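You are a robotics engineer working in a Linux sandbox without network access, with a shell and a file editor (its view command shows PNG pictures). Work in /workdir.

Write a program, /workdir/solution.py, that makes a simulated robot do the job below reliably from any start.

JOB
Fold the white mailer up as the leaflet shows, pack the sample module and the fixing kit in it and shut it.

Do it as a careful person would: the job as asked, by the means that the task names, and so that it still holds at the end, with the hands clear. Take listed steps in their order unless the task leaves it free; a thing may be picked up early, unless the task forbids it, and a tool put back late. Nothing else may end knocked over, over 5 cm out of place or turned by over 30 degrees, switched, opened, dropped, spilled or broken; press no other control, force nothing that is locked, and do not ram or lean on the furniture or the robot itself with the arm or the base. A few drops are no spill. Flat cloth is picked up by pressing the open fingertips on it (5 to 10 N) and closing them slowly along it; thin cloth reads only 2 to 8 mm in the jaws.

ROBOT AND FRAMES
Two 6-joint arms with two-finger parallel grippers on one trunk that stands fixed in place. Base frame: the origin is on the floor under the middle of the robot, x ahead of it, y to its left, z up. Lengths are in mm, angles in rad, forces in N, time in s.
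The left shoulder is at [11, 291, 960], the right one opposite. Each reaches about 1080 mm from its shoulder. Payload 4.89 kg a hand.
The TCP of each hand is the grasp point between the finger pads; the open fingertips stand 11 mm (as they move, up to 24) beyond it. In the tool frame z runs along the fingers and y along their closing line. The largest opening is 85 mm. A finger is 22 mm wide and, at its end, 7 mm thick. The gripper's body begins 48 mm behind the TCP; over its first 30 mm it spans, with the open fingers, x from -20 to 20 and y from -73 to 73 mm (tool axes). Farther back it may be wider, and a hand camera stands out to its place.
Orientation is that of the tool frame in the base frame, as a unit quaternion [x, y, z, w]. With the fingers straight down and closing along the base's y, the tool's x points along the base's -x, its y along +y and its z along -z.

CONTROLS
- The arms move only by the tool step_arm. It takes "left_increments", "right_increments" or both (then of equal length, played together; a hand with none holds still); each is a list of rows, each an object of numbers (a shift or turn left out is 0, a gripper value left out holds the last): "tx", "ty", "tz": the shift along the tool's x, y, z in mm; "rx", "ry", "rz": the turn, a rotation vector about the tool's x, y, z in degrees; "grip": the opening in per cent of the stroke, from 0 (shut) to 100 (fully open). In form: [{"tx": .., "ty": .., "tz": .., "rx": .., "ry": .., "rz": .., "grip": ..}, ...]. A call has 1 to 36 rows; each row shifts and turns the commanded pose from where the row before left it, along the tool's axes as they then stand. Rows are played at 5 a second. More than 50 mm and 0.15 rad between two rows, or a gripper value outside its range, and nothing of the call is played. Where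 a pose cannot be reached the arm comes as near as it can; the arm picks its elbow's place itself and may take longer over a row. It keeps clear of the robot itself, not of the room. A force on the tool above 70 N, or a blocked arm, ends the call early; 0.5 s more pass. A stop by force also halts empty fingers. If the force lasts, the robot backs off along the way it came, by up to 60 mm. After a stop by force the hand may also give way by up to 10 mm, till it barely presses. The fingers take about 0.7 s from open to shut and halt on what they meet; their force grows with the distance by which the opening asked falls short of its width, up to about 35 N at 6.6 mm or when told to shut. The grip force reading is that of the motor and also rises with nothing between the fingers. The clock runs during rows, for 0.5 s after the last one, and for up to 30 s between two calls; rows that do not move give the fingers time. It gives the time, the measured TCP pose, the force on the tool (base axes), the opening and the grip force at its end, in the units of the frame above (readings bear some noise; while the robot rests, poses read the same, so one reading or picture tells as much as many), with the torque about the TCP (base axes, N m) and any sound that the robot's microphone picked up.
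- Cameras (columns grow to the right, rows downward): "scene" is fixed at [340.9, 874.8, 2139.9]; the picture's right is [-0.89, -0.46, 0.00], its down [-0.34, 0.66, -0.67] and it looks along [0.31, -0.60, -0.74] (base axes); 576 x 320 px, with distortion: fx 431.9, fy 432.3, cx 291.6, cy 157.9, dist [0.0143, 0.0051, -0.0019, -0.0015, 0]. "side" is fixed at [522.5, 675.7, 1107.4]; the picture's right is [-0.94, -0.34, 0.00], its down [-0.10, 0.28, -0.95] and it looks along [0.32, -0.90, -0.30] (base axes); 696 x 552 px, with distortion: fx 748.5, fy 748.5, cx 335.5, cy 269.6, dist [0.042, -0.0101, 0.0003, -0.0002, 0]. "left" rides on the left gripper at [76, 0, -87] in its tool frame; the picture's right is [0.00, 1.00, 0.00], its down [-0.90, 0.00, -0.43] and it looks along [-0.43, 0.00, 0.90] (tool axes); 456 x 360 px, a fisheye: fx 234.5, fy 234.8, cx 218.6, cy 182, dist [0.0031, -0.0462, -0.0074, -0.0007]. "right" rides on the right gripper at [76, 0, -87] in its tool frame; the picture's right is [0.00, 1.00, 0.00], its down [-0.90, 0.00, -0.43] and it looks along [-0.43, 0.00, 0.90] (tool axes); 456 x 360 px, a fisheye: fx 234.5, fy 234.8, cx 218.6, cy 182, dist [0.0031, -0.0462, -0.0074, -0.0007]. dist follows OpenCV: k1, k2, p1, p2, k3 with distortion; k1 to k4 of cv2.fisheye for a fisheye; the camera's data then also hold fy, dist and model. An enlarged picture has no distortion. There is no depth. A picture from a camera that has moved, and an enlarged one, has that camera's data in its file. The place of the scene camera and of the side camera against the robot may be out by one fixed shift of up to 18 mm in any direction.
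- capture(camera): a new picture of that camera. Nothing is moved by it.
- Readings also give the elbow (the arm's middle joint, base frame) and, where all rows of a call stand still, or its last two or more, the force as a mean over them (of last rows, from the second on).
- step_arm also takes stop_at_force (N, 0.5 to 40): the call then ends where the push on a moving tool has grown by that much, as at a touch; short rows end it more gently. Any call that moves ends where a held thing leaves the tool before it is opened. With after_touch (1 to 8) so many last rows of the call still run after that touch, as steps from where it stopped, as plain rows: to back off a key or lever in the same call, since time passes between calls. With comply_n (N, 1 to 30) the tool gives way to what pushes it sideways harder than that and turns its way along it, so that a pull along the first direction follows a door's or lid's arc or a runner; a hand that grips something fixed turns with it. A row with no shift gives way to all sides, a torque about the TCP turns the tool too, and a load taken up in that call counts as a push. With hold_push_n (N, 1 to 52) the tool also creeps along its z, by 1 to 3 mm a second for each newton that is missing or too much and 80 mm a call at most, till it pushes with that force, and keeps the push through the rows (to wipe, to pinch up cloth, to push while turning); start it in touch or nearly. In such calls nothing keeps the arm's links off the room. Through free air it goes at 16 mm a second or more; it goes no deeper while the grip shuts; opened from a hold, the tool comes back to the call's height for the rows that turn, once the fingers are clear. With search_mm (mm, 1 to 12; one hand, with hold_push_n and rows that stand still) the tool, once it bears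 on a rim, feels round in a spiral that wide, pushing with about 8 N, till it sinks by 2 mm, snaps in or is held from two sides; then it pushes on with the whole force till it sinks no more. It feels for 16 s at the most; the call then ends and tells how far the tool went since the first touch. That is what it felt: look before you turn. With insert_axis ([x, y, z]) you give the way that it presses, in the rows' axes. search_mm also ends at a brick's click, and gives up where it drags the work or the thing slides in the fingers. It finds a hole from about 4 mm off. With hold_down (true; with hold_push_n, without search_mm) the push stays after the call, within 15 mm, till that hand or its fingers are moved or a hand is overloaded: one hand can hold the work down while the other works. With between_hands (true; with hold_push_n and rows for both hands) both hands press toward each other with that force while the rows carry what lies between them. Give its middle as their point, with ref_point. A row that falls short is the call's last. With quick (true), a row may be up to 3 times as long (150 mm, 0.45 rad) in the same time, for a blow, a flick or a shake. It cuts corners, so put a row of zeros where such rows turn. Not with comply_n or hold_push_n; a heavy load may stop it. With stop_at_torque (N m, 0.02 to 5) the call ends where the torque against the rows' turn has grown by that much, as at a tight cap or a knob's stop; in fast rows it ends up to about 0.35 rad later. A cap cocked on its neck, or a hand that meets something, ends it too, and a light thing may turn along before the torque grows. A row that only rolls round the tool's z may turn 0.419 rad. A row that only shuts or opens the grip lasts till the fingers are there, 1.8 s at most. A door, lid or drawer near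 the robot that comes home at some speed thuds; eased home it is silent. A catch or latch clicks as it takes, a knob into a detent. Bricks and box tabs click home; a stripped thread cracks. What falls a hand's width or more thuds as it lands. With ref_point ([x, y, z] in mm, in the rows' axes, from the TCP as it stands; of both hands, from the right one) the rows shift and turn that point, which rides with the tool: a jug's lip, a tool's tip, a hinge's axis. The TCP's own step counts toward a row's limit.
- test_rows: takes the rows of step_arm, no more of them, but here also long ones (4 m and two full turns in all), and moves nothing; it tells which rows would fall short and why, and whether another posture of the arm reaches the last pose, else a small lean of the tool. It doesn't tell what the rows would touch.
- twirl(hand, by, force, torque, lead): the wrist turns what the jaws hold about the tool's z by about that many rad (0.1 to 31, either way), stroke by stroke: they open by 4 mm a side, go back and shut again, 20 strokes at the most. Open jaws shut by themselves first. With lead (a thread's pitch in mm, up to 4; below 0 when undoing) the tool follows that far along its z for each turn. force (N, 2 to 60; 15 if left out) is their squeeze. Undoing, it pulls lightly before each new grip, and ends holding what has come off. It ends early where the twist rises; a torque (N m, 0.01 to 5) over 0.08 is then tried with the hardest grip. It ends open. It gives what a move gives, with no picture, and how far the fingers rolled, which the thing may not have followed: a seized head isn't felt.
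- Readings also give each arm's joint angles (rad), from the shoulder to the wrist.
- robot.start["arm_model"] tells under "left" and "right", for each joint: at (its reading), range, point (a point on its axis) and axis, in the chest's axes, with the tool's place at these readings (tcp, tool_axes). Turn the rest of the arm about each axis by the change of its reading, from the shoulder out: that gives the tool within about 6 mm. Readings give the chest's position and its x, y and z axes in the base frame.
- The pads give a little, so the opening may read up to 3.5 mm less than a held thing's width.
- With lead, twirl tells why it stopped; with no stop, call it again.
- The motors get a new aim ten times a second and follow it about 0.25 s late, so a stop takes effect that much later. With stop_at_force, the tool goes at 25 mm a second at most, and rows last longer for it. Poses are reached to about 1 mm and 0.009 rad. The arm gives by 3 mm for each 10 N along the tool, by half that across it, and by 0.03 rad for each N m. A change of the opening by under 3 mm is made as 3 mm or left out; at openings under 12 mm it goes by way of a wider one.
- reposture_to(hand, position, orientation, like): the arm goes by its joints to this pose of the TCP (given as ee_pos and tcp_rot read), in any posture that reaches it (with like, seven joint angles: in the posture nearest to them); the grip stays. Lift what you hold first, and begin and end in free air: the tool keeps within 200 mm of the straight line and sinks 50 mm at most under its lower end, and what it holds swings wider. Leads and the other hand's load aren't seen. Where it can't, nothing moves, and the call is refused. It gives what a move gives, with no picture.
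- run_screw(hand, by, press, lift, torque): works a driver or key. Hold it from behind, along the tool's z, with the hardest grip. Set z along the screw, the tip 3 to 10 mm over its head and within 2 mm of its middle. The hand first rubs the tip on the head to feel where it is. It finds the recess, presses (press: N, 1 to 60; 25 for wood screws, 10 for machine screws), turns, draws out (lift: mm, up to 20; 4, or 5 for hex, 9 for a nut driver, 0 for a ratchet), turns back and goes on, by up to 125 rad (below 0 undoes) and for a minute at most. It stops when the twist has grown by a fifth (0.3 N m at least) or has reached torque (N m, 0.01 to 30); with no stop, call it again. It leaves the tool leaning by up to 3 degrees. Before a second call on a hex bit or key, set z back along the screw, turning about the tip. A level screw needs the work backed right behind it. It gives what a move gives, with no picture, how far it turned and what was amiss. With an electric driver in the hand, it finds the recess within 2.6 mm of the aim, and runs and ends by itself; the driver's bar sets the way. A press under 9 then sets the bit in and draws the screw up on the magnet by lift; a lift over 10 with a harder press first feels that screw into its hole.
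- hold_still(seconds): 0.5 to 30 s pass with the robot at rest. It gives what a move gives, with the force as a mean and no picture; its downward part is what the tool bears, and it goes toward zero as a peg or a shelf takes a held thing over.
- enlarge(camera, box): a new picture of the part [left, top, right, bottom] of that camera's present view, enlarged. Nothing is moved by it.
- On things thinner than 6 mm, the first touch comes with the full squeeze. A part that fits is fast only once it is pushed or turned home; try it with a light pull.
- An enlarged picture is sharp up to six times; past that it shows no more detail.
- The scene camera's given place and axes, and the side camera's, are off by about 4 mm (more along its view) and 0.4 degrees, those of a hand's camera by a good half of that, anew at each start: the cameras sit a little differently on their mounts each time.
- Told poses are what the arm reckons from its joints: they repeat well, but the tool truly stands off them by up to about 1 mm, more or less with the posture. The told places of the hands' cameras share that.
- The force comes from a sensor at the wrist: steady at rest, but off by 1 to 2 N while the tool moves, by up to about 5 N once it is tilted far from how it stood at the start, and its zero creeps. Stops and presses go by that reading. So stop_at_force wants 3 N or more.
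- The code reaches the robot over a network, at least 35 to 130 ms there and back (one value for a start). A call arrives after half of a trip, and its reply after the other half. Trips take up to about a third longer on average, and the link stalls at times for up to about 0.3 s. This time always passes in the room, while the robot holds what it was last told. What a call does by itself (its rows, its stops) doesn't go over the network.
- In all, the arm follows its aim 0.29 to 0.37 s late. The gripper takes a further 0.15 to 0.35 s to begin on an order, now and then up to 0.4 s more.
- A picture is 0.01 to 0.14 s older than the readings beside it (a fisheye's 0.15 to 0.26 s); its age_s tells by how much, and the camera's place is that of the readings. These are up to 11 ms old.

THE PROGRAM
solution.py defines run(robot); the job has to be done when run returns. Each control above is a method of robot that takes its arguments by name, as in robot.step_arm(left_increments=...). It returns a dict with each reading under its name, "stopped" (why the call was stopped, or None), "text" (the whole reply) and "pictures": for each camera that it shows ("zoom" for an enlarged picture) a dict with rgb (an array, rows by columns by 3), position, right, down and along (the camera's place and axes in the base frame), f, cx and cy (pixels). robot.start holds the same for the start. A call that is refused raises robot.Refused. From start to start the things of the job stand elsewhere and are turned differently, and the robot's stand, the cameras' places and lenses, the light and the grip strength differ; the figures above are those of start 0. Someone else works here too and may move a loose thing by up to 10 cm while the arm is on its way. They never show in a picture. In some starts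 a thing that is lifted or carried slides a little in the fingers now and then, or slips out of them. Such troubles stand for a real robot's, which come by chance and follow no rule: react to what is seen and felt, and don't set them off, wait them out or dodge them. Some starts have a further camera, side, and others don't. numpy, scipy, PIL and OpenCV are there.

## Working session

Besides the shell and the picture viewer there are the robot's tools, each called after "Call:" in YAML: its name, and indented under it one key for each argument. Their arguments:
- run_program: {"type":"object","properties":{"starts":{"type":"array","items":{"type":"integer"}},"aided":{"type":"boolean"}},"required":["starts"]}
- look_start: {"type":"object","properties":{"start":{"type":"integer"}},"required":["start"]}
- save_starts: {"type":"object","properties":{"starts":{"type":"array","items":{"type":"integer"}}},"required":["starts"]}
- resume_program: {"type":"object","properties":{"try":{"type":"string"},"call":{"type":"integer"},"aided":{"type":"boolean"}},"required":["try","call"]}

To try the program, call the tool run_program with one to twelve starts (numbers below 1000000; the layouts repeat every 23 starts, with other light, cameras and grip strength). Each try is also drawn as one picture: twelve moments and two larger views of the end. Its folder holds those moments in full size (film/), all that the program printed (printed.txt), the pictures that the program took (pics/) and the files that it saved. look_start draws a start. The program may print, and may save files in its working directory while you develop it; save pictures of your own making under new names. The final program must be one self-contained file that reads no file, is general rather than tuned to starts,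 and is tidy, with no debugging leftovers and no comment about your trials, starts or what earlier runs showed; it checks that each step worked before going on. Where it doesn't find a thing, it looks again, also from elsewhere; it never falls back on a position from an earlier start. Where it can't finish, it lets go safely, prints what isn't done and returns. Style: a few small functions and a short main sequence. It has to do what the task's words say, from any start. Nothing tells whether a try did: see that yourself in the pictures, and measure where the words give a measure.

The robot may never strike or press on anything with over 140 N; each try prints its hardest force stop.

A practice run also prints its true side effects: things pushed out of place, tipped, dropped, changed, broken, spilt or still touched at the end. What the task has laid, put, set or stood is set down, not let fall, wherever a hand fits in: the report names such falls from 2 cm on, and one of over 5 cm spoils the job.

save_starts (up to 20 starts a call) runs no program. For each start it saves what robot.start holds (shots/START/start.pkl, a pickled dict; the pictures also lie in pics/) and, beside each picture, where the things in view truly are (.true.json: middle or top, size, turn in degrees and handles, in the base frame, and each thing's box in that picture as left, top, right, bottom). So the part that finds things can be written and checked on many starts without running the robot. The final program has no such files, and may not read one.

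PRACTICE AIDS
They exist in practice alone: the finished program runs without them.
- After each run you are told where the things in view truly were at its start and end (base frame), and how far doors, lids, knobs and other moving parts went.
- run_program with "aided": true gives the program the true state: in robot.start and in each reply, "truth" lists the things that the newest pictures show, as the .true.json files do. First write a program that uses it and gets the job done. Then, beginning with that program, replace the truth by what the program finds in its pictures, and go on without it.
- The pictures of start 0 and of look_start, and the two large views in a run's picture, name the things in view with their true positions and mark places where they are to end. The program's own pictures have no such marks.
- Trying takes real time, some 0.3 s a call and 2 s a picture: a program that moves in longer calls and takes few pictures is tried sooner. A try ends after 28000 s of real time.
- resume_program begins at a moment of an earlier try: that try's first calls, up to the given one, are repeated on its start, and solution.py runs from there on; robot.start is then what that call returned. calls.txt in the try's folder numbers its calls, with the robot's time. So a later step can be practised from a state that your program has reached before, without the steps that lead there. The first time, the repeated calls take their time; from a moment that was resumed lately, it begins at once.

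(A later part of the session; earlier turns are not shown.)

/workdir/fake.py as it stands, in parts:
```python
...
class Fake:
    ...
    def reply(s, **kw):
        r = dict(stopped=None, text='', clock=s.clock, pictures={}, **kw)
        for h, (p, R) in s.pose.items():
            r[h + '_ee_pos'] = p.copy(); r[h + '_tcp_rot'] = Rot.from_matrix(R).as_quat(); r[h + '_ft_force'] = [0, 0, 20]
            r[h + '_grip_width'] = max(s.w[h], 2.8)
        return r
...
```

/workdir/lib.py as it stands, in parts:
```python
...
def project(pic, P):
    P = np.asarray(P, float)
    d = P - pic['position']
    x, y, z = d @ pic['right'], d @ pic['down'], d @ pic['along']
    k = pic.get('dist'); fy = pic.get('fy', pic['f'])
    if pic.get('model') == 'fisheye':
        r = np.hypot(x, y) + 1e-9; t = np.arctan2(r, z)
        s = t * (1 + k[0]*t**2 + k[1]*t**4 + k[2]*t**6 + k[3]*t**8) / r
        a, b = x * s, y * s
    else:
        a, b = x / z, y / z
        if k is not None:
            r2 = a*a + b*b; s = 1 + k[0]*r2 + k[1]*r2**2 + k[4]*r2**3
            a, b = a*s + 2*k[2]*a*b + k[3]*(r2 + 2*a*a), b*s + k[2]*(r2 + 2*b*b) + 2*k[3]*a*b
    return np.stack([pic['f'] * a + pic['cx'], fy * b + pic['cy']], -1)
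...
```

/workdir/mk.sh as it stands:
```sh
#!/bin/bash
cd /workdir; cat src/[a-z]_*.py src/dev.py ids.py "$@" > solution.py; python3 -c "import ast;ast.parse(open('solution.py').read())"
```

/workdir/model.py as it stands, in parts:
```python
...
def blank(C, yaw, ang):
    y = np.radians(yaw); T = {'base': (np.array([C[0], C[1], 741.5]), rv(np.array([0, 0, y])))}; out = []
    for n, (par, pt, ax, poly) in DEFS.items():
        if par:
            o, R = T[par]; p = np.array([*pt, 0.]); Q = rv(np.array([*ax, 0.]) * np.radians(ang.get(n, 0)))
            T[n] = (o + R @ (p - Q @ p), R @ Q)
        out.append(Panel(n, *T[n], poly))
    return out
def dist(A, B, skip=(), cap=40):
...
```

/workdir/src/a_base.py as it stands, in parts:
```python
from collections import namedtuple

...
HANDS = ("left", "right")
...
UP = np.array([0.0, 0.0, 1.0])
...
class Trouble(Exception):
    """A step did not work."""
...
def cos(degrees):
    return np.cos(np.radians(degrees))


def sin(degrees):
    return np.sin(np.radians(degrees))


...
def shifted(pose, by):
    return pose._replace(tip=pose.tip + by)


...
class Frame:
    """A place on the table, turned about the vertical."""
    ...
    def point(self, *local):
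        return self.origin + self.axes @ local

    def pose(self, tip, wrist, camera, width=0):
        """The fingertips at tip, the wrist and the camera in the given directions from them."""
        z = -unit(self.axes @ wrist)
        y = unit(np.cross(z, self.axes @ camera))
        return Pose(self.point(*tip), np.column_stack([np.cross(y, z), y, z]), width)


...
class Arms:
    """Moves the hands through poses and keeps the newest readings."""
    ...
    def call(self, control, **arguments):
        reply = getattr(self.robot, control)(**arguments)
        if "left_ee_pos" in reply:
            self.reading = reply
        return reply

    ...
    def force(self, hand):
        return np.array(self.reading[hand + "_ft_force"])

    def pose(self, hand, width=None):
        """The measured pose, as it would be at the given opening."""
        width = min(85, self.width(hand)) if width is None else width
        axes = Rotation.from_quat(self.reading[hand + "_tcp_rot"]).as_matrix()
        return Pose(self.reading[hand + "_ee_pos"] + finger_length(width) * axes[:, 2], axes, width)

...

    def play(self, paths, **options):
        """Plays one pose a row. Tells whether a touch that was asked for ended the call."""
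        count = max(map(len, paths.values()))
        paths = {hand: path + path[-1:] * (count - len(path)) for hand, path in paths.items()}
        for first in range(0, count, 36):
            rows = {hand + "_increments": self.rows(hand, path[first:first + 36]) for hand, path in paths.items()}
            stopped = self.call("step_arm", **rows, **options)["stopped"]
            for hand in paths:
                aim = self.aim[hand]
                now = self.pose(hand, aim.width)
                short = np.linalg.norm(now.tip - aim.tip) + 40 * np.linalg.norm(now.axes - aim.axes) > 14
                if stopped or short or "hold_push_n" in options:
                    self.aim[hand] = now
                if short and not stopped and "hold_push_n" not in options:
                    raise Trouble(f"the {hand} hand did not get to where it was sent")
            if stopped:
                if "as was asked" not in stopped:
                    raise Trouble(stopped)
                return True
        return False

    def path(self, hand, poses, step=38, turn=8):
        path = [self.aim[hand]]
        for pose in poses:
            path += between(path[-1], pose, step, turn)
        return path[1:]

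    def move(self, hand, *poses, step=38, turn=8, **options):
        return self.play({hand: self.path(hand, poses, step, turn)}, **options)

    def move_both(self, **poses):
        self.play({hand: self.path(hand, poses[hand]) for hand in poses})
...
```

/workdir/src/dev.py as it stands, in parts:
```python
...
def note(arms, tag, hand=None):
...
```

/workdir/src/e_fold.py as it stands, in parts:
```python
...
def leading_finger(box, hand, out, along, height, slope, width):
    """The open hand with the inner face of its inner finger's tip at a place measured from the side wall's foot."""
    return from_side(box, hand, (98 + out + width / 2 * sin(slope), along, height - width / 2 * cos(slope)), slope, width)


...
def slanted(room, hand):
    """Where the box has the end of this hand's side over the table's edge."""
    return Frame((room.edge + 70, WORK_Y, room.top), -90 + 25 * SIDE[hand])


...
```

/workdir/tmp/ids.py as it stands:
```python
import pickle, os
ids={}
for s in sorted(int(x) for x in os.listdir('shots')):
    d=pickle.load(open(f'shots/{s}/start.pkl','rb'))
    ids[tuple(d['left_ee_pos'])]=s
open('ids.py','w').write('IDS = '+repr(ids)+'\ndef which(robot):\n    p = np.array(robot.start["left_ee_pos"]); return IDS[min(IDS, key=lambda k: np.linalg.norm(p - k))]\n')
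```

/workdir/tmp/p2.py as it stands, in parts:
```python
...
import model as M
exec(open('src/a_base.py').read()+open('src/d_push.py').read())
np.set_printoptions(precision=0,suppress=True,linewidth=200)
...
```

Call:
resume_program:
  try: "023_start24"
  call: 96
  aided: true

```text
start 24: the program ran to its end; ended at 247 s after 17 calls; force stops 0; side effects: none; picture: runs/024_start24/film.png
truly, at the start (base frame, mm): white mailer middle [764.0, -138.0, 741.0], turned -90.0 degrees; sample module middle [703.0, 186.0, 752.0], turned 27.0 degrees; white mailer inside top [768.0, -138.0, 743.0], turned -90.0 degrees; fixing kit middle [701.0, -578.0, 749.0], turned -1.0 degrees; white mailer right inner wall middle [763.0, -340.0, 741.0], turned to 0.0 degrees (shut 90.0, open 0.0); white mailer left front ear middle [679.0, -19.0, 741.0], turned to -0.0 degrees (shut 90.0, open 0.0); white mailer right wall top middle [763.0, -305.0, 741.0], turned to 0.0 degrees (shut 90.0, open 0.0); white mailer right front ear middle [678.0, -257.0, 741.0], turned to -0.0 degrees (shut 90.0, open 0.0); white mailer left inner wall middle [765.0, 64.0, 741.0], turned to 0.0 degrees (shut 90.0, open 0.0); white mailer left wall top middle [765.0, 29.0, 741.0], turned to 0.0 degrees (shut 90.0, open 0.0); white mailer right outer wall middle [763.0, -269.0, 741.0], turned to -0.0 degrees (shut 90.0, open 0.0); white mailer left outer wall middle [764.0, -7.0, 741.0], turned to -0.0 degrees (shut 90.0, open 0.0)
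truly, at the end (base frame, mm): white mailer middle [676.0, -100.0, 741.0], turned -115.0 degrees; sample module middle [703.0, 265.0, 752.0], turned 23.0 degrees; white mailer inside top [679.0, -102.0, 743.0], turned -115.0 degrees; fixing kit middle [701.0, -578.0, 749.0], turned -1.0 degrees; white mailer right lid wing middle [708.0, -238.0, 854.0], turned to 0.0 degrees (shut 90.0, open 0.0); white mailer right wall top middle [615.0, -230.0, 792.0], turned to 30.0 degrees (shut 90.0, open 0.0); white mailer right inner wall middle [625.0, -207.0, 814.0], turned to 68.3 degrees (shut 90.0, open 0.0); white mailer left front ear middle [667.0, 35.0, 771.0], turned to -2.5 degrees (shut 90.0, open 0.0); white mailer right outer wall middle [624.0, -209.0, 765.0], turned to 46.4 degrees (shut 90.0, open 0.0); white mailer right back ear middle [671.0, -209.0, 778.0], turned to 76.0 degrees (shut 90.0, open 0.0); white mailer right front ear middle [596.0, -173.0, 778.0], turned to 78.6 degrees (shut 90.0, open 0.0); white mailer tuck flap middle [775.0, -146.0, 932.0], turned to 0.2 degrees (shut 90.0, open 0.0); white mailer left inner wall middle [761.0, 83.0, 742.0], turned to -0.0 degrees (shut 90.0, open 0.0); white mailer left wall top middle [746.0, 51.0, 742.0], turned to 0.1 degrees (shut 90.0, open 0.0); white mailer lid middle [755.0, -137.0, 854.0], turned to 2.2 degrees (shut 90.0, open 0.0); white mailer front wall middle [618.0, -73.0, 772.0], turned to 72.6 degrees (shut 90.0, open 0.0)
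truly, parts that move: white mailer right inner wall turns from 90 (shut) to 0 (open) degrees: 0 at the start, 0 to 124.5 on the way, 68.3 at the end; white mailer left front ear turns from 90 (shut) to 0 (open) degrees: -0 at the start, -2.5 to -0 on the way, -2.5 at the end; white mailer right wall top turns from 90 (shut) to 0 (open) degrees: 0 at the start, 0 to 53.2 on the way, 30 at the end; white mailer right front ear turns from 90 (shut) to 0 (open) degrees: -0 at the start, -0 to 109.1 on the way, 78.6 at the end; white mailer left inner wall turns from 90 (shut) to 0 (open) degrees: 0 at the start, 0 to 0 on the way, -0 at the end; white mailer left wall top turns from 90 (shut) to 0 (open) degrees: 0 at the start, 0 to 0.1 on the way, 0.1 at the end; white mailer right outer wall turns from 90 (shut) to 0 (open) degrees: -0 at the start, -0 to 96.2 on the way, 46.4 at the end; white mailer left outer wall turns from 90 (shut) to 0 (open) degrees: -0 at the start, -0 to 1 on the way, 0.5 at the end
#2 moved F=-1,-1,1 w=2.7 F=72 B=74 L=2 lfe=-2 rfe=79 lbe=-7 rbe=76 (673,-99,746;-115,3) 
#5 42 F=2,-2,-3 w=0.0 ro=28 rt=9 ri=8 (673,-100,747;-115,3) 
#6 84 F=1,-2,-1 w=47.5 ro=75 rt=6 ri=5 rfe=84 rbe=84 (673,-99,746;-115,4) 
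#7 over F=-1,-3,1 w=47.5 B=72 ro=96 rt=36 ri=13 rfe=109 rbe=110 (674,-99,746;-115,4) ?lbe
#8 square F=0,-3,0 w=47.9 F=86 ro=91 rt=47 rfe=97 rbe=95 (675,-100,746;-115,4) ?lbe
#9 down F=1,1,2 w=47.9 rt=53 ri=82 rfe=90 rbe=93 (675,-100,745;-115,4) ?lbe
#10 28 F=1,3,12 w=29.6 ro=89 rt=43 ri=109 rbe=89 (675,-100,745;-115,3) ?lbe
#11 14 F=2,9,11 w=22.0 F=88 ri=118 (675,-101,745;-115,3) ?lbe
#12 pinch F=0,-1,8 w=10.3 rt=53 ri=124 (676,-100,745;-115,3) 
#13 open F=3,9,11 w=31.2 rt=43 ri=110 (675,-102,745;-115,2) ?lbe
#14 rest F=2,0,0 w=0.0 ro=46 ri=68 rfe=83 rbe=76 (675,-100,745;-115,3) ?rt
#15 released F=0,0,0 w=60.4 F=73 rfe=79 (676,-100,741;-115,0) ?rt,ri
#17 look  rt=30 ?B,lbe
```

```bash
cd /workdir && cat >> src/dev.py <<'E'
def _project(pic, P):
    d = np.asarray(P, float) - pic['position']; x, y, z = d @ pic['right'], d @ pic['down'], d @ pic['along']
    k = pic.get('dist')
    if pic.get('model') == 'fisheye':
        r = np.hypot(x, y) + 1e-9; t = np.arctan2(r, z); s = t * (1 + k[0]*t**2 + k[1]*t**4 + k[2]*t**6 + k[3]*t**8) / r
    else: s = 1 / z
    return np.array([pic['f'] * x * s + pic['cx'], pic['f'] * y * s + pic['cy']])
SNAPS = []
def snap(arms, tag, point, radius=80, cams=('left', 'right')):
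    for cam in cams:
        try: pic = arms.call('capture', camera=cam)['pictures'][cam]
        except arms.robot.Refused: continue
        c = _project(pic, point); r = pic['f'] * radius / np.linalg.norm(point - pic['position']); h, w = pic['rgb'].shape[:2]
        r = min(r, 150); c = np.clip(c, r, [w - r, h - r])
        z = arms.call('enlarge', camera=cam, box=[int(c[0] - r), int(c[1] - r), int(c[0] + r), int(c[1] + r)])['pictures']['zoom']
        im = cv2.resize(np.ascontiguousarray(z['rgb'][..., ::-1]), (400, 400), interpolation=cv2.INTER_AREA)
        cv2.putText(im, f'{tag} {cam}', (4, 16), 0, .55, (0, 255, 255), 1); SNAPS.append(im)
    n = len(cams) if len(cams) > 2 else 4
    rows = [np.hstack((SNAPS[i:i + n] + [SNAPS[0] * 0] * n)[:n]) for i in range(0, len(SNAPS), n)]
    cv2.imwrite('snaps.png', np.vstack(rows))
def local(arms, hand, box): return np.round(box.axes.T @ (arms.pose(hand).tip - box.origin), 1)
E
cat > exp/e12.py <<'E'
def run(robot):
    arms = Arms(robot); room = types.SimpleNamespace(edge=605, top=740); hand = 'right'
    arms.aim['left'] = arms.pose('left', 0); arms.aim['right'] = arms.pose('right', 48)
    box = slanted(room, 'right'); P = box.point(85, 0, 45)
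    try:
        print(local(arms, 'left', box), local(arms, 'right', box))
        snap(arms, 'down', P, 70, ('left', 'right', 'side'))
        arms.move('left', shifted(arms.aim['left'], -8 * UP)); note(arms, 'lower', 'left'); print(local(arms, 'left', box))
        arms.move(hand, leading_finger(box, hand, -25, 5, 26, 90, 28), step=3); note(arms, "28", hand)
        snap(arms, '28', P, 70, ('left', 'right', 'side'))
    except Trouble as e:
        note(arms, f'TROUBLE {e}')
E
./mk.sh exp/e12.py
```

```text
(no output)
```

Call:
resume_program:
  try: "024_start24"
  call: 105
  aided: true

```text
start 24: the program ran to its end; ended at 233 s after 14 calls; force stops 0; side effects: sp box front is still touched; sp box right side is still touched; sp box right inner is still touched; picture: runs/025_start24/film.png
truly, at the start (base frame, mm): white mailer middle [764.0, -138.0, 741.0], turned -90.0 degrees; sample module middle [703.0, 186.0, 752.0], turned 27.0 degrees; white mailer inside top [768.0, -138.0, 743.0], turned -90.0 degrees; fixing kit middle [701.0, -578.0, 749.0], turned -1.0 degrees; white mailer right inner wall middle [763.0, -340.0, 741.0], turned to 0.0 degrees (shut 90.0, open 0.0); white mailer left front ear middle [679.0, -19.0, 741.0], turned to -0.0 degrees (shut 90.0, open 0.0); white mailer right wall top middle [763.0, -305.0, 741.0], turned to 0.0 degrees (shut 90.0, open 0.0); white mailer right front ear middle [678.0, -257.0, 741.0], turned to -0.0 degrees (shut 90.0, open 0.0); white mailer left inner wall middle [765.0, 64.0, 741.0], turned to 0.0 degrees (shut 90.0, open 0.0); white mailer left wall top middle [765.0, 29.0, 741.0], turned to 0.0 degrees (shut 90.0, open 0.0); white mailer right outer wall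 middle [763.0, -269.0, 741.0], turned to -0.0 degrees (shut 90.0, open 0.0); white mailer left outer wall middle [764.0, -7.0, 741.0], turned to -0.0 degrees (shut 90.0, open 0.0)
truly, at the end (base frame, mm): white mailer middle [675.0, -100.0, 741.0], turned -115.0 degrees; sample module middle [703.0, 265.0, 752.0], turned 23.0 degrees; white mailer inside top [679.0, -101.0, 743.0], turned -115.0 degrees; fixing kit middle [701.0, -578.0, 749.0], turned -1.0 degrees; white mailer right inner wall middle [642.0, -171.0, 784.0], turned to 106.5 degrees (shut 90.0, open 0.0); white mailer right wall top middle [635.0, -188.0, 809.0], turned to 43.9 degrees (shut 90.0, open 0.0); white mailer right outer wall middle [634.0, -189.0, 774.0], turned to 89.1 degrees (shut 90.0, open 0.0); white mailer right back ear middle [673.0, -204.0, 779.0], turned to 89.1 degrees (shut 90.0, open 0.0); white mailer right front ear middle [608.0, -173.0, 773.0], turned to 89.4 degrees (shut 90.0, open 0.0); white mailer front wall middle [626.0, -77.0, 774.0], turned to 90.0 degrees (shut 90.0, open 0.0); white mailer left front ear middle [675.0, 31.0, 773.0], turned to -2.5 degrees (shut 90.0, open 0.0); white mailer right lid wing middle [710.0, -238.0, 854.0], turned to 0.0 degrees (shut 90.0, open 0.0); white mailer left outer wall middle [730.0, 19.0, 742.0], turned to 0.7 degrees (shut 90.0, open 0.0); white mailer back wall middle [734.0, -127.0, 772.0], turned to 71.4 degrees (shut 90.0, open 0.0); white mailer lid middle [756.0, -137.0, 853.0], turned to 2.4 degrees (shut 90.0, open 0.0); white mailer left wall top middle [745.0, 52.0, 742.0], turned to 0.1 degrees (shut 90.0, open 0.0)
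truly, parts that move: white mailer right inner wall turns from 90 (shut) to 0 (open) degrees: 0 at the start, 0 to 106.5 on the way, 106.5 at the end; white mailer left front ear turns from 90 (shut) to 0 (open) degrees: -0 at the start, -2.5 to -0 on the way, -2.5 at the end; white mailer right wall top turns from 90 (shut) to 0 (open) degrees: 0 at the start, 0 to 53.2 on the way, 43.9 at the end; white mailer right front ear turns from 90 (shut) to 0 (open) degrees: -0 at the start, -0 to 109.1 on the way, 89.4 at the end; white mailer left inner wall turns from 90 (shut) to 0 (open) degrees: 0 at the start, 0 to 0 on the way, -0 at the end; white mailer left wall top turns from 90 (shut) to 0 (open) degrees: 0 at the start, 0 to 0.1 on the way, 0.1 at the end; white mailer right outer wall turns from 90 (shut) to 0 (open) degrees: -0 at the start, -0 to 96.2 on the way, 89.1 at the end; white mailer left outer wall turns from 90 (shut) to 0 (open) degrees: -0 at the start, -0 to 1 on the way, 0.7 at the end
[-44.9 -54.2  13.3] [79.2  4.4 37.1]
#7 lower F=-1,-1,2 w=2.7 F=90 B=71 L=2 ro=88 rt=53 ri=80 lfe=-2 rfe=89 lbe=-7 rbe=92 (675,-100,742;-115,0) ?rbe
[-44.4 -54.1   6.1]
#8 28 F=0,4,12 w=29.3 rt=45 ri=105 (675,-100,741;-115,0) ?rbe
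```

View /workdir/runs/025_start24/snaps.png

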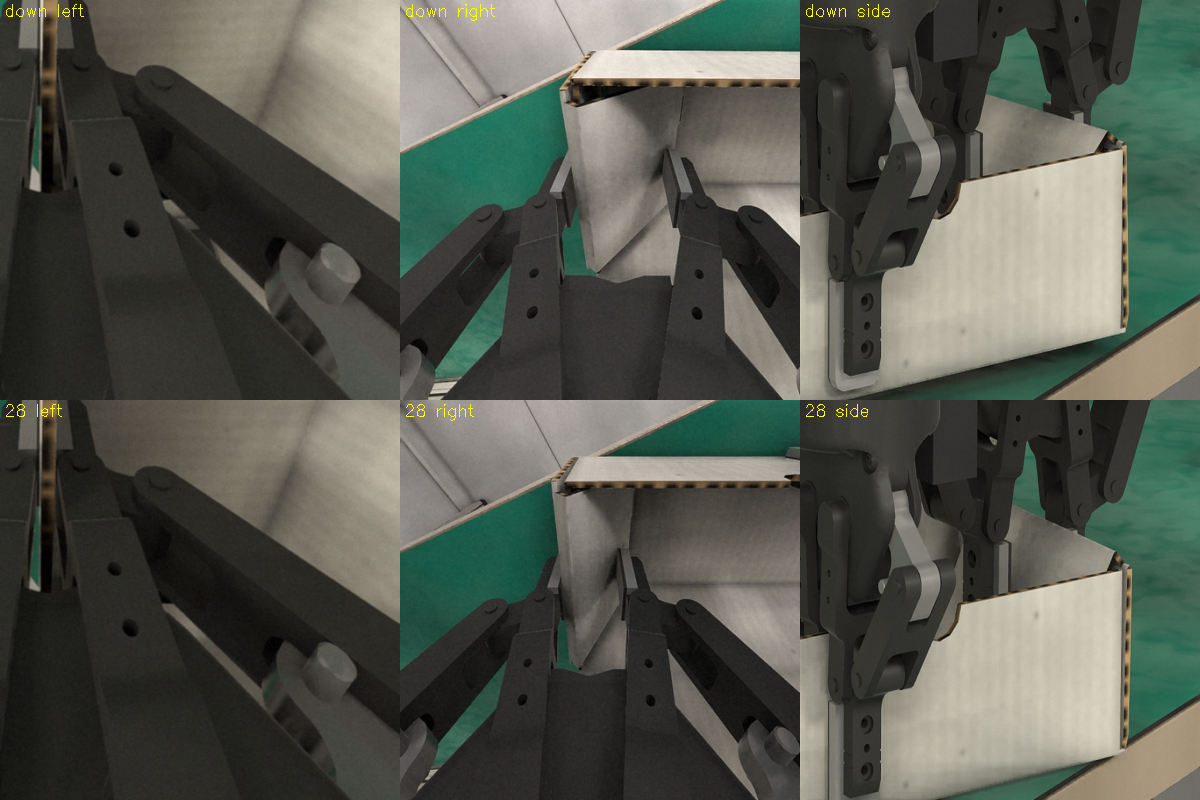

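```bash
cd /workdir && cat > exp/e12.py <<'E'
def run(robot):
    arms = Arms(robot); room = types.SimpleNamespace(edge=605, top=740); hand = 'right'
    for h in HANDS: arms.aim[h] = arms.pose(h, 0)
    box = Frame((697,-116,740),-113)
    try:
        print(local(arms, 'left', box))
        P = lambda v, z: box.pose((102, v, z), UP, (1, 0, 0))
        arms.move(hand, shifted(arms.aim[hand], 120 * UP), P(-2, 140), P(-2, 85))
        for v in (-2, -12, -22, -32):
            arms.move(hand, P(v, 75))
            arms.move(hand, P(v, 40), step=2, stop_at_force=4); note(arms, f'v={v} {local(arms, hand, box)}', hand)
            arms.move(hand, P(v, 75))
    except Trouble as e:
        note(arms, f'TROUBLE {e}')
E
./mk.sh exp/e12.py
```

```text
(no output)
```

Call:
resume_program:
  try: "023_start24"
  call: 96
  aided: true

```text
start 24: the program ran to its end; ended at 237 s after 13 calls; force stops 0; side effects: sp box front is still touched; picture: runs/026_start24/film.png
truly, at the start (base frame, mm): white mailer middle [764.0, -138.0, 741.0], turned -90.0 degrees; sample module middle [703.0, 186.0, 752.0], turned 27.0 degrees; white mailer inside top [768.0, -138.0, 743.0], turned -90.0 degrees; fixing kit middle [701.0, -578.0, 749.0], turned -1.0 degrees; white mailer right inner wall middle [763.0, -340.0, 741.0], turned to 0.0 degrees (shut 90.0, open 0.0); white mailer left front ear middle [679.0, -19.0, 741.0], turned to -0.0 degrees (shut 90.0, open 0.0); white mailer right wall top middle [763.0, -305.0, 741.0], turned to 0.0 degrees (shut 90.0, open 0.0); white mailer right front ear middle [678.0, -257.0, 741.0], turned to -0.0 degrees (shut 90.0, open 0.0); white mailer left inner wall middle [765.0, 64.0, 741.0], turned to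 0.0 degrees (shut 90.0, open 0.0); white mailer left wall top middle [765.0, 29.0, 741.0], turned to 0.0 degrees (shut 90.0, open 0.0); white mailer right outer wall middle [763.0, -269.0, 741.0], turned to -0.0 degrees (shut 90.0, open 0.0); white mailer left outer wall middle [764.0, -7.0, 741.0], turned to -0.0 degrees (shut 90.0, open 0.0)
truly, at the end (base frame, mm): white mailer middle [697.0, -115.0, 742.0], turned -113.0 degrees; sample module middle [703.0, 265.0, 752.0], turned 23.0 degrees; fixing kit middle [701.0, -578.0, 749.0], turned -1.0 degrees; white mailer front wall middle [647.0, -94.0, 774.0], turned to 90.3 degrees (shut 90.0, open 0.0); white mailer right front ear middle [629.0, -196.0, 773.0], turned to 77.1 degrees (shut 90.0, open 0.0); white mailer left front ear middle [693.0, 15.0, 773.0], turned to -2.5 degrees (shut 90.0, open 0.0); white mailer right back ear middle [694.0, -224.0, 778.0], turned to 76.0 degrees (shut 90.0, open 0.0); white mailer left outer wall middle [748.0, 5.0, 742.0], turned to 0.1 degrees (shut 90.0, open 0.0); white mailer right outer wall middle [645.0, -236.0, 742.0], turned to 0.0 degrees (shut 90.0, open 0.0); white mailer right lid wing middle [731.0, -251.0, 855.0], turned to 0.0 degrees (shut 90.0, open 0.0); white mailer right wall top middle [631.0, -269.0, 742.0], turned to 0.0 degrees (shut 90.0, open 0.0); white mailer back wall middle [755.0, -140.0, 773.0], turned to 74.0 degrees (shut 90.0, open 0.0); white mailer left wall top middle [762.0, 38.0, 742.0], turned to 0.1 degrees (shut 90.0, open 0.0); white mailer left back ear middle [803.0, -32.0, 771.0], turned to -7.4 degrees (shut 90.0, open 0.0); white mailer right inner wall middle [618.0, -301.0, 742.0], turned to 0.0 degrees (shut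 90.0, open 0.0); white mailer lid middle [774.0, -148.0, 855.0], turned to 2.5 degrees (shut 90.0, open 0.0)
truly, parts that move: white mailer right inner wall turns from 90 (shut) to 0 (open) degrees: 0 at the start, 0 to 0 on the way, 0 at the end; white mailer left front ear turns from 90 (shut) to 0 (open) degrees: -0 at the start, -2.5 to -0 on the way, -2.5 at the end; white mailer right wall top turns from 90 (shut) to 0 (open) degrees: 0 at the start, 0 to 0 on the way, 0 at the end; white mailer right front ear turns from 90 (shut) to 0 (open) degrees: -0 at the start, -0 to 78.7 on the way, 77.1 at the end; white mailer left inner wall turns from 90 (shut) to 0 (open) degrees: 0 at the start, 0 to 0 on the way, 0 at the end; white mailer left wall top turns from 90 (shut) to 0 (open) degrees: 0 at the start, 0 to 0.1 on the way, 0.1 at the end; white mailer right outer wall turns from 90 (shut) to 0 (open) degrees: -0 at the start, -0 to -0 on the way, 0 at the end; white mailer left outer wall turns from 90 (shut) to 0 (open) degrees: -0 at the start, -0 to 0.1 on the way, 0.1 at the end
[-45.2 -54.6   5.9]
#3 v=-2 [101.5  -2.1  47.1] F=1,0,2 w=0.0 F=90 B=74 L=2 lfe=-2 rfe=79 lbe=-7 rbe=76 (697,-115,742;-113,0) 
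#6 v=-12 [101.5 -11.9  53.2] F=1,0,2 w=0.0 
#9 v=-22 [102.3 -22.   59.3] F=1,0,1 w=0.0 
#12 v=-32 [102.7 -32.3  62.1] F=1,0,2 w=0.0 rfe=77
```

```bash
cd /workdir && cat > exp/e12.py <<'E'
def run(robot):
    arms = Arms(robot); room = types.SimpleNamespace(edge=605, top=740); hand = 'right'
    arms.aim['left'] = arms.pose('left', 0); arms.aim['right'] = arms.pose('right', 48)
    box = slanted(room, 'right'); P = box.point(85, 0, 45)
    def G(w, z, tilt, v=30, u=101): return box.pose((u - w / 2, v, z), (0, -sin(tilt), cos(tilt)), (0, -1, 0), w)
    try:
        arms.move('left', shifted(arms.aim['left'], -8 * UP))
        arms.move(hand, G(48, 38, 38), turn=5); note(arms, 'tilt', hand)
        for w, z in ((36, 30), (26, 25), (18, 22), (13, 22)):
            arms.move(hand, G(w, z, 38), step=3); note(arms, f'w{w} {local(arms, hand, box)}', hand)
        for z in (18, 15, 12, 9, 6, 3):
            arms.move(hand, G(13, z, 38), step=3); note(arms, f'z{z} {local(arms, hand, box)}', hand)
            if arms.force(hand)[2] > 30: break
        snap(arms, 'press', P, 70, ('right', 'side'))
        arms.move(hand, G(13, 20, 38), step=3); note(arms, 'up', hand)
        arms.move(hand, G(40, 20, 38, u=113)); note(arms, 'open', hand)
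    except Trouble as e:
        note(arms, f'TROUBLE {e}')
E
./mk.sh exp/e12.py
```

```text
(no output)
```

Call:
resume_program:
  try: "024_start24"
  call: 105
  aided: true

```text
start 24: the program ran to its end; ended at 235 s after 3 calls; force stops 0; side effects: sp box front is still touched; sp box right inner is still touched; sp box right side is still touched; picture: runs/027_start24/film.png
truly, at the start (base frame, mm): white mailer middle [764.0, -138.0, 741.0], turned -90.0 degrees; sample module middle [703.0, 186.0, 752.0], turned 27.0 degrees; white mailer inside top [768.0, -138.0, 743.0], turned -90.0 degrees; fixing kit middle [701.0, -578.0, 749.0], turned -1.0 degrees; white mailer right inner wall middle [763.0, -340.0, 741.0], turned to 0.0 degrees (shut 90.0, open 0.0); white mailer left front ear middle [679.0, -19.0, 741.0], turned to -0.0 degrees (shut 90.0, open 0.0); white mailer right wall top middle [763.0, -305.0, 741.0], turned to 0.0 degrees (shut 90.0, open 0.0); white mailer right front ear middle [678.0, -257.0, 741.0], turned to -0.0 degrees (shut 90.0, open 0.0); white mailer left inner wall middle [765.0, 64.0, 741.0], turned to 0.0 degrees (shut 90.0, open 0.0); white mailer left wall top middle [765.0, 29.0, 741.0], turned to 0.0 degrees (shut 90.0, open 0.0); white mailer right outer wall middle [763.0, -269.0, 741.0], turned to -0.0 degrees (shut 90.0, open 0.0); white mailer left outer wall middle [764.0, -7.0, 741.0], turned to -0.0 degrees (shut 90.0, open 0.0)
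truly, at the end (base frame, mm): white mailer middle [675.0, -100.0, 742.0], turned -115.0 degrees; sample module middle [703.0, 265.0, 752.0], turned 23.0 degrees; fixing kit middle [701.0, -578.0, 749.0], turned -1.0 degrees; white mailer right inner wall middle [643.0, -170.0, 785.0], turned to 104.9 degrees (shut 90.0, open 0.0); white mailer right outer wall middle [634.0, -189.0, 774.0], turned to 89.3 degrees (shut 90.0, open 0.0); white mailer right wall top middle [635.0, -188.0, 809.0], turned to 42.7 degrees (shut 90.0, open 0.0); white mailer right back ear middle [673.0, -203.0, 779.0], turned to 89.6 degrees (shut 90.0, open 0.0); white mailer front wall middle [626.0, -77.0, 774.0], turned to 89.9 degrees (shut 90.0, open 0.0); white mailer left front ear middle [675.0, 31.0, 773.0], turned to -2.5 degrees (shut 90.0, open 0.0); white mailer back wall middle [734.0, -127.0, 772.0], turned to 71.4 degrees (shut 90.0, open 0.0); white mailer right lid wing middle [710.0, -238.0, 853.0], turned to 0.0 degrees (shut 90.0, open 0.0); white mailer left outer wall middle [730.0, 19.0, 742.0], turned to 0.7 degrees (shut 90.0, open 0.0); white mailer lid middle [757.0, -137.0, 853.0], turned to 2.4 degrees (shut 90.0, open 0.0); white mailer left wall top middle [745.0, 52.0, 742.0], turned to 0.1 degrees (shut 90.0, open 0.0); white mailer left back ear middle [786.0, -20.0, 770.0], turned to -7.4 degrees (shut 90.0, open 0.0); white mailer left inner wall middle [760.0, 84.0, 743.0], turned to -0.0 degrees (shut 90.0, open 0.0)
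truly, parts that move: white mailer right inner wall turns from 90 (shut) to 0 (open) degrees: 0 at the start, 0 to 104.9 on the way, 104.9 at the end; white mailer left front ear turns from 90 (shut) to 0 (open) degrees: -0 at the start, -2.5 to -0 on the way, -2.5 at the end; white mailer right wall top turns from 90 (shut) to 0 (open) degrees: 0 at the start, 0 to 53.2 on the way, 42.7 at the end; white mailer right front ear turns from 90 (shut) to 0 (open) degrees: -0 at the start, -0 to 89.5 on the way, 89.4 at the end; white mailer left inner wall turns from 90 (shut) to 0 (open) degrees: 0 at the start, 0 to 0 on the way, -0 at the end; white mailer left wall top turns from 90 (shut) to 0 (open) degrees: 0 at the start, 0 to 0.1 on the way, 0.1 at the end; white mailer right outer wall turns from 90 (shut) to 0 (open) degrees: -0 at the start, -0 to 89.8 on the way, 89.3 at the end; white mailer left outer wall turns from 90 (shut) to 0 (open) degrees: -0 at the start, -0 to 0.8 on the way, 0.7 at the end
#2 tilt F=-1,0,2 w=47.9 F=90 B=71 L=2 ro=88 rt=52 ri=83 lfe=-2 rfe=89 lbe=-7 rbe=90 (675,-100,742;-115,0) 
   #3 note: stopped in row 4 (right hand): the held thing left the tool; the commanded pose is now the measured one
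#3 TROUBLE stopped in row 4 (right hand): the held thing left the tool; the commanded pose is now the measured one  rt=43 ri=105
```

```bash
cd /workdir && python3 - <<'E'
s=open('src/a_base.py').read()
a=s.index("    def play(self"); b=s.index("    def path(self")
s=s[:a]+'''    def play(self, paths, **options):
        """Plays one pose a row. Tells whether a touch that was asked for ended the call."""
        count = max(map(len, paths.values()))
        paths = {hand: path + path[-1:] * (count - len(path)) for hand, path in paths.items()}
        first = 0
        while first < count:
            rows = {hand + "_increments": self.rows(hand, path[first:first + 36]) for hand, path in paths.items()}
            stopped = self.call("step_arm", **rows, **options)["stopped"]
            for hand in paths:
                self.follow(hand, stopped or "hold_push_n" in options)
            if not stopped:
                first += 36
            elif "as was asked" in stopped:
                return True
            elif "left the tool" in stopped:
                first += min(int(re.search(r"row (\\d+)", stopped)[1]), count - first - 1, 36) or 1
            else:
                raise Trouble(stopped)
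        return False

    def follow(self, hand, interrupted):
        """Takes the measured pose as the aim where the robot has done so, or where the free hand is off its aim."""
        aim = self.aim[hand]
        now = self.pose(hand, aim.width)
        off = np.linalg.norm(now.tip - aim.tip) + 40 * np.linalg.norm(now.axes - aim.axes)
        if interrupted or off > 20 or off > 3.5 and np.linalg.norm(self.force(hand)) < 5:
            self.aim[hand] = now
        if off > 20 and not interrupted:
            raise Trouble(f"the {hand} hand did not get to where it was sent")

'''+s[b:]
s=s.replace("from collections import namedtuple","import re\nfrom collections import namedtuple")
open('src/a_base.py','w').write(s)
E
./mk.sh exp/e12.py
```

```text
(no output)
```

Call:
resume_program:
  try: "024_start24"
  call: 105
  aided: true

```text
start 24: the program ran to its end; ended at 251 s after 18 calls; force stops 0; side effects: sp box front is still touched; sp box right roll is still touched; sp box right inner is still touched; picture: runs/028_start24/film.png
truly, at the start (base frame, mm): white mailer middle [764.0, -138.0, 741.0], turned -90.0 degrees; sample module middle [703.0, 186.0, 752.0], turned 27.0 degrees; white mailer inside top [768.0, -138.0, 743.0], turned -90.0 degrees; fixing kit middle [701.0, -578.0, 749.0], turned -1.0 degrees; white mailer right inner wall middle [763.0, -340.0, 741.0], turned to 0.0 degrees (shut 90.0, open 0.0); white mailer left front ear middle [679.0, -19.0, 741.0], turned to -0.0 degrees (shut 90.0, open 0.0); white mailer right wall top middle [763.0, -305.0, 741.0], turned to 0.0 degrees (shut 90.0, open 0.0); white mailer right front ear middle [678.0, -257.0, 741.0], turned to -0.0 degrees (shut 90.0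, open 0.0); white mailer left inner wall middle [765.0, 64.0, 741.0], turned to 0.0 degrees (shut 90.0, open 0.0); white mailer left wall top middle [765.0, 29.0, 741.0], turned to 0.0 degrees (shut 90.0, open 0.0); white mailer right outer wall middle [763.0, -269.0, 741.0], turned to -0.0 degrees (shut 90.0, open 0.0); white mailer left outer wall middle [764.0, -7.0, 741.0], turned to -0.0 degrees (shut 90.0, open 0.0)
truly, at the end (base frame, mm): white mailer middle [674.0, -101.0, 741.0], turned -115.0 degrees; sample module middle [703.0, 265.0, 752.0], turned 23.0 degrees; fixing kit middle [701.0, -578.0, 749.0], turned -1.0 degrees; white mailer right inner wall middle [640.0, -174.0, 783.0], turned to 114.9 degrees (shut 90.0, open 0.0); white mailer right outer wall middle [632.0, -191.0, 774.0], turned to 89.5 degrees (shut 90.0, open 0.0); white mailer right back ear middle [669.0, -204.0, 778.0], turned to 89.3 degrees (shut 90.0, open 0.0); white mailer right wall top middle [633.0, -189.0, 809.0], turned to 39.8 degrees (shut 90.0, open 0.0); white mailer front wall middle [625.0, -78.0, 774.0], turned to 89.8 degrees (shut 90.0, open 0.0); white mailer right front ear middle [606.0, -175.0, 773.0], turned to 89.5 degrees (shut 90.0, open 0.0); white mailer left front ear middle [675.0, 29.0, 773.0], turned to -2.5 degrees (shut 90.0, open 0.0); white mailer back wall middle [731.0, -128.0, 773.0], turned to 74.6 degrees (shut 90.0, open 0.0); white mailer right lid wing middle [702.0, -237.0, 855.0], turned to 0.0 degrees (shut 90.0, open 0.0); white mailer left outer wall middle [730.0, 17.0, 742.0], turned to 0.6 degrees (shut 90.0, open 0.0); white mailer lid middle [750.0, -137.0, 855.0], turned to 2.4 degrees (shut 90.0, open 0.0); white mailer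 left wall top middle [746.0, 49.0, 742.0], turned to 0.1 degrees (shut 90.0, open 0.0); white mailer left back ear middle [784.0, -22.0, 771.0], turned to -7.4 degrees (shut 90.0, open 0.0)
truly, parts that move: white mailer right inner wall turns from 90 (shut) to 0 (open) degrees: 0 at the start, 0 to 124.2 on the way, 114.9 at the end; white mailer left front ear turns from 90 (shut) to 0 (open) degrees: -0 at the start, -2.5 to -0 on the way, -2.5 at the end; white mailer right wall top turns from 90 (shut) to 0 (open) degrees: 0 at the start, 0 to 53.8 on the way, 39.8 at the end; white mailer right front ear turns from 90 (shut) to 0 (open) degrees: -0 at the start, -0 to 90 on the way, 89.5 at the end; white mailer left inner wall turns from 90 (shut) to 0 (open) degrees: 0 at the start, 0 to 0 on the way, -0 at the end; white mailer left wall top turns from 90 (shut) to 0 (open) degrees: 0 at the start, 0 to 0.1 on the way, 0.1 at the end; white mailer right outer wall turns from 90 (shut) to 0 (open) degrees: -0 at the start, -0 to 90.4 on the way, 89.5 at the end; white mailer left outer wall turns from 90 (shut) to 0 (open) degrees: -0 at the start, -0 to 0.8 on the way, 0.6 at the end
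#2 tilt F=-1,0,2 w=47.9 F=90 B=71 L=2 ro=88 rt=52 ri=83 lfe=-2 rfe=89 lbe=-7 rbe=90 (675,-100,742;-115,0) 
   #3 note: stopped in row 4 (right hand): the held thing left the tool; the commanded pose is now the measured one
#4 w36 [82.7 30.3 31.4] F=2,2,4 w=36.5 rt=43 ri=106 
#5 w26 [85.5 29.7 30. ] F=4,4,11 w=28.5 ri=113 (675,-100,741;-115,0) 
#6 w18 [89.1 29.6 27. ] F=4,8,9 w=22.0 rt=47 ri=117 (675,-100,742;-115,0) 
#7 w13 [91.3 29.7 25.3] F=2,7,6 w=17.1 rt=51 (675,-101,742;-115,0) 
#8 z18 [91.6 29.8 25.2] F=2,6,15 w=16.7 (675,-101,741;-115,0) 
#9 z15 [91.8 29.7 25.1] F=1,5,21 w=16.3 rt=53 
#10 z12 [92.3 29.9 22.7] F=1,6,24 w=16.0 B=73 
#11 z9 [89.7 29.8 22.1] F=2,7,27 w=21.7 rt=50 ri=116 
#12 z6 [89.7 29.8 22.1] F=2,6,34 w=21.7 
#17 up F=1,6,3 w=16.0 B=74 ro=90 rt=47 ri=124 (674,-101,742;-115,0) 
#18 open F=2,6,9 w=41.4 rt=40 ri=115 (674,-101,741;-115,0)
```

```bash
cd /workdir && cat > tmp/c1.py <<'E'
import sys; sys.path.insert(0,'.')
import model as M
for ang in (dict(F=90,B=71.4,ro=89.3,rt=42.7,ri=104.9,rfe=89.4,rbe=89.6),dict(F=90,B=71.4,ro=88,rt=52,ri=83,rfe=89,rbe=90),dict(F=90,B=74.6,ro=89.5,rt=39.8,ri=114.9,rfe=89.5,rbe=89.3),dict(F=86,B=72,ro=89,rt=53,ri=124,rfe=89.5,rbe=89.3),dict(F=86,B=72,ro=91,rt=47,ri=13,rfe=97,rbe=95)):
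    P={p.n:p for p in M.blank((0,0),0,ang)}
    print(ang); print('  ',[M.dist([P[a]],[P[b]],cap=9) for a in('ro','rt','ri') for b in ('rfe','rbe','F','base') if (a,b)!=('ro','base') and M.dist([P[a]],[P[b]],cap=9)[0]<3])
E
python3 tmp/c1.py
```

```text
{'F': 90, 'B': 71.4, 'ro': 89.3, 'rt': 42.7, 'ri': 104.9, 'rfe': 89.4, 'rbe': 89.6}
   [(0.1, 'ro', 'rfe'), (0.4, 'ro', 'rbe'), (1.8, 'ro', 'F'), (2.9, 'rt', 'rfe'), (0.8, 'rt', 'rbe'), (2.5, 'rt', 'F'), (2.5, 'ri', 'rfe'), (1.0, 'ri', 'rbe'), (1.9, 'ri', 'F')]
{'F': 90, 'B': 71.4, 'ro': 88, 'rt': 52, 'ri': 83, 'rfe': 89, 'rbe': 90}
   [(-0.2, 'ro', 'rfe'), (0.6, 'ro', 'rbe'), (1.8, 'ro', 'F'), (1.7, 'rt', 'rbe'), (1.0, 'ri', 'rbe'), (1.8, 'ri', 'F')]
{'F': 90, 'B': 74.6, 'ro': 89.5, 'rt': 39.8, 'ri': 114.9, 'rfe': 89.5, 'rbe': 89.3}
   [(0.1, 'ro', 'rfe'), (0.1, 'ro', 'rbe'), (1.8, 'ro', 'F'), (2.8, 'rt', 'rfe'), (0.8, 'rt', 'rbe'), (2.5, 'rt', 'F'), (1.6, 'ri', 'rfe'), (0.7, 'ri', 'rbe'), (1.9, 'ri', 'F')]
{'F': 86, 'B': 72, 'ro': 89, 'rt': 53, 'ri': 124, 'rfe': 89.5, 'rbe': 89.3}
   [(0.2, 'ro', 'rfe'), (0.2, 'ro', 'rbe'), (1.8, 'ro', 'F'), (0.7, 'rt', 'rbe'), (-1.3, 'ri', 'rfe'), (-1.2, 'ri', 'rbe'), (2.7, 'ri', 'base')]
{'F': 86, 'B': 72, 'ro': 91, 'rt': 47, 'ri': 13, 'rfe': 97, 'rbe': 95}
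   [(-0.2, 'ro', 'rfe'), (0.5, 'ro', 'rbe'), (1.2, 'ro', 'F'), (2.4, 'rt', 'rfe'), (0.9, 'rt', 'rbe')]
```

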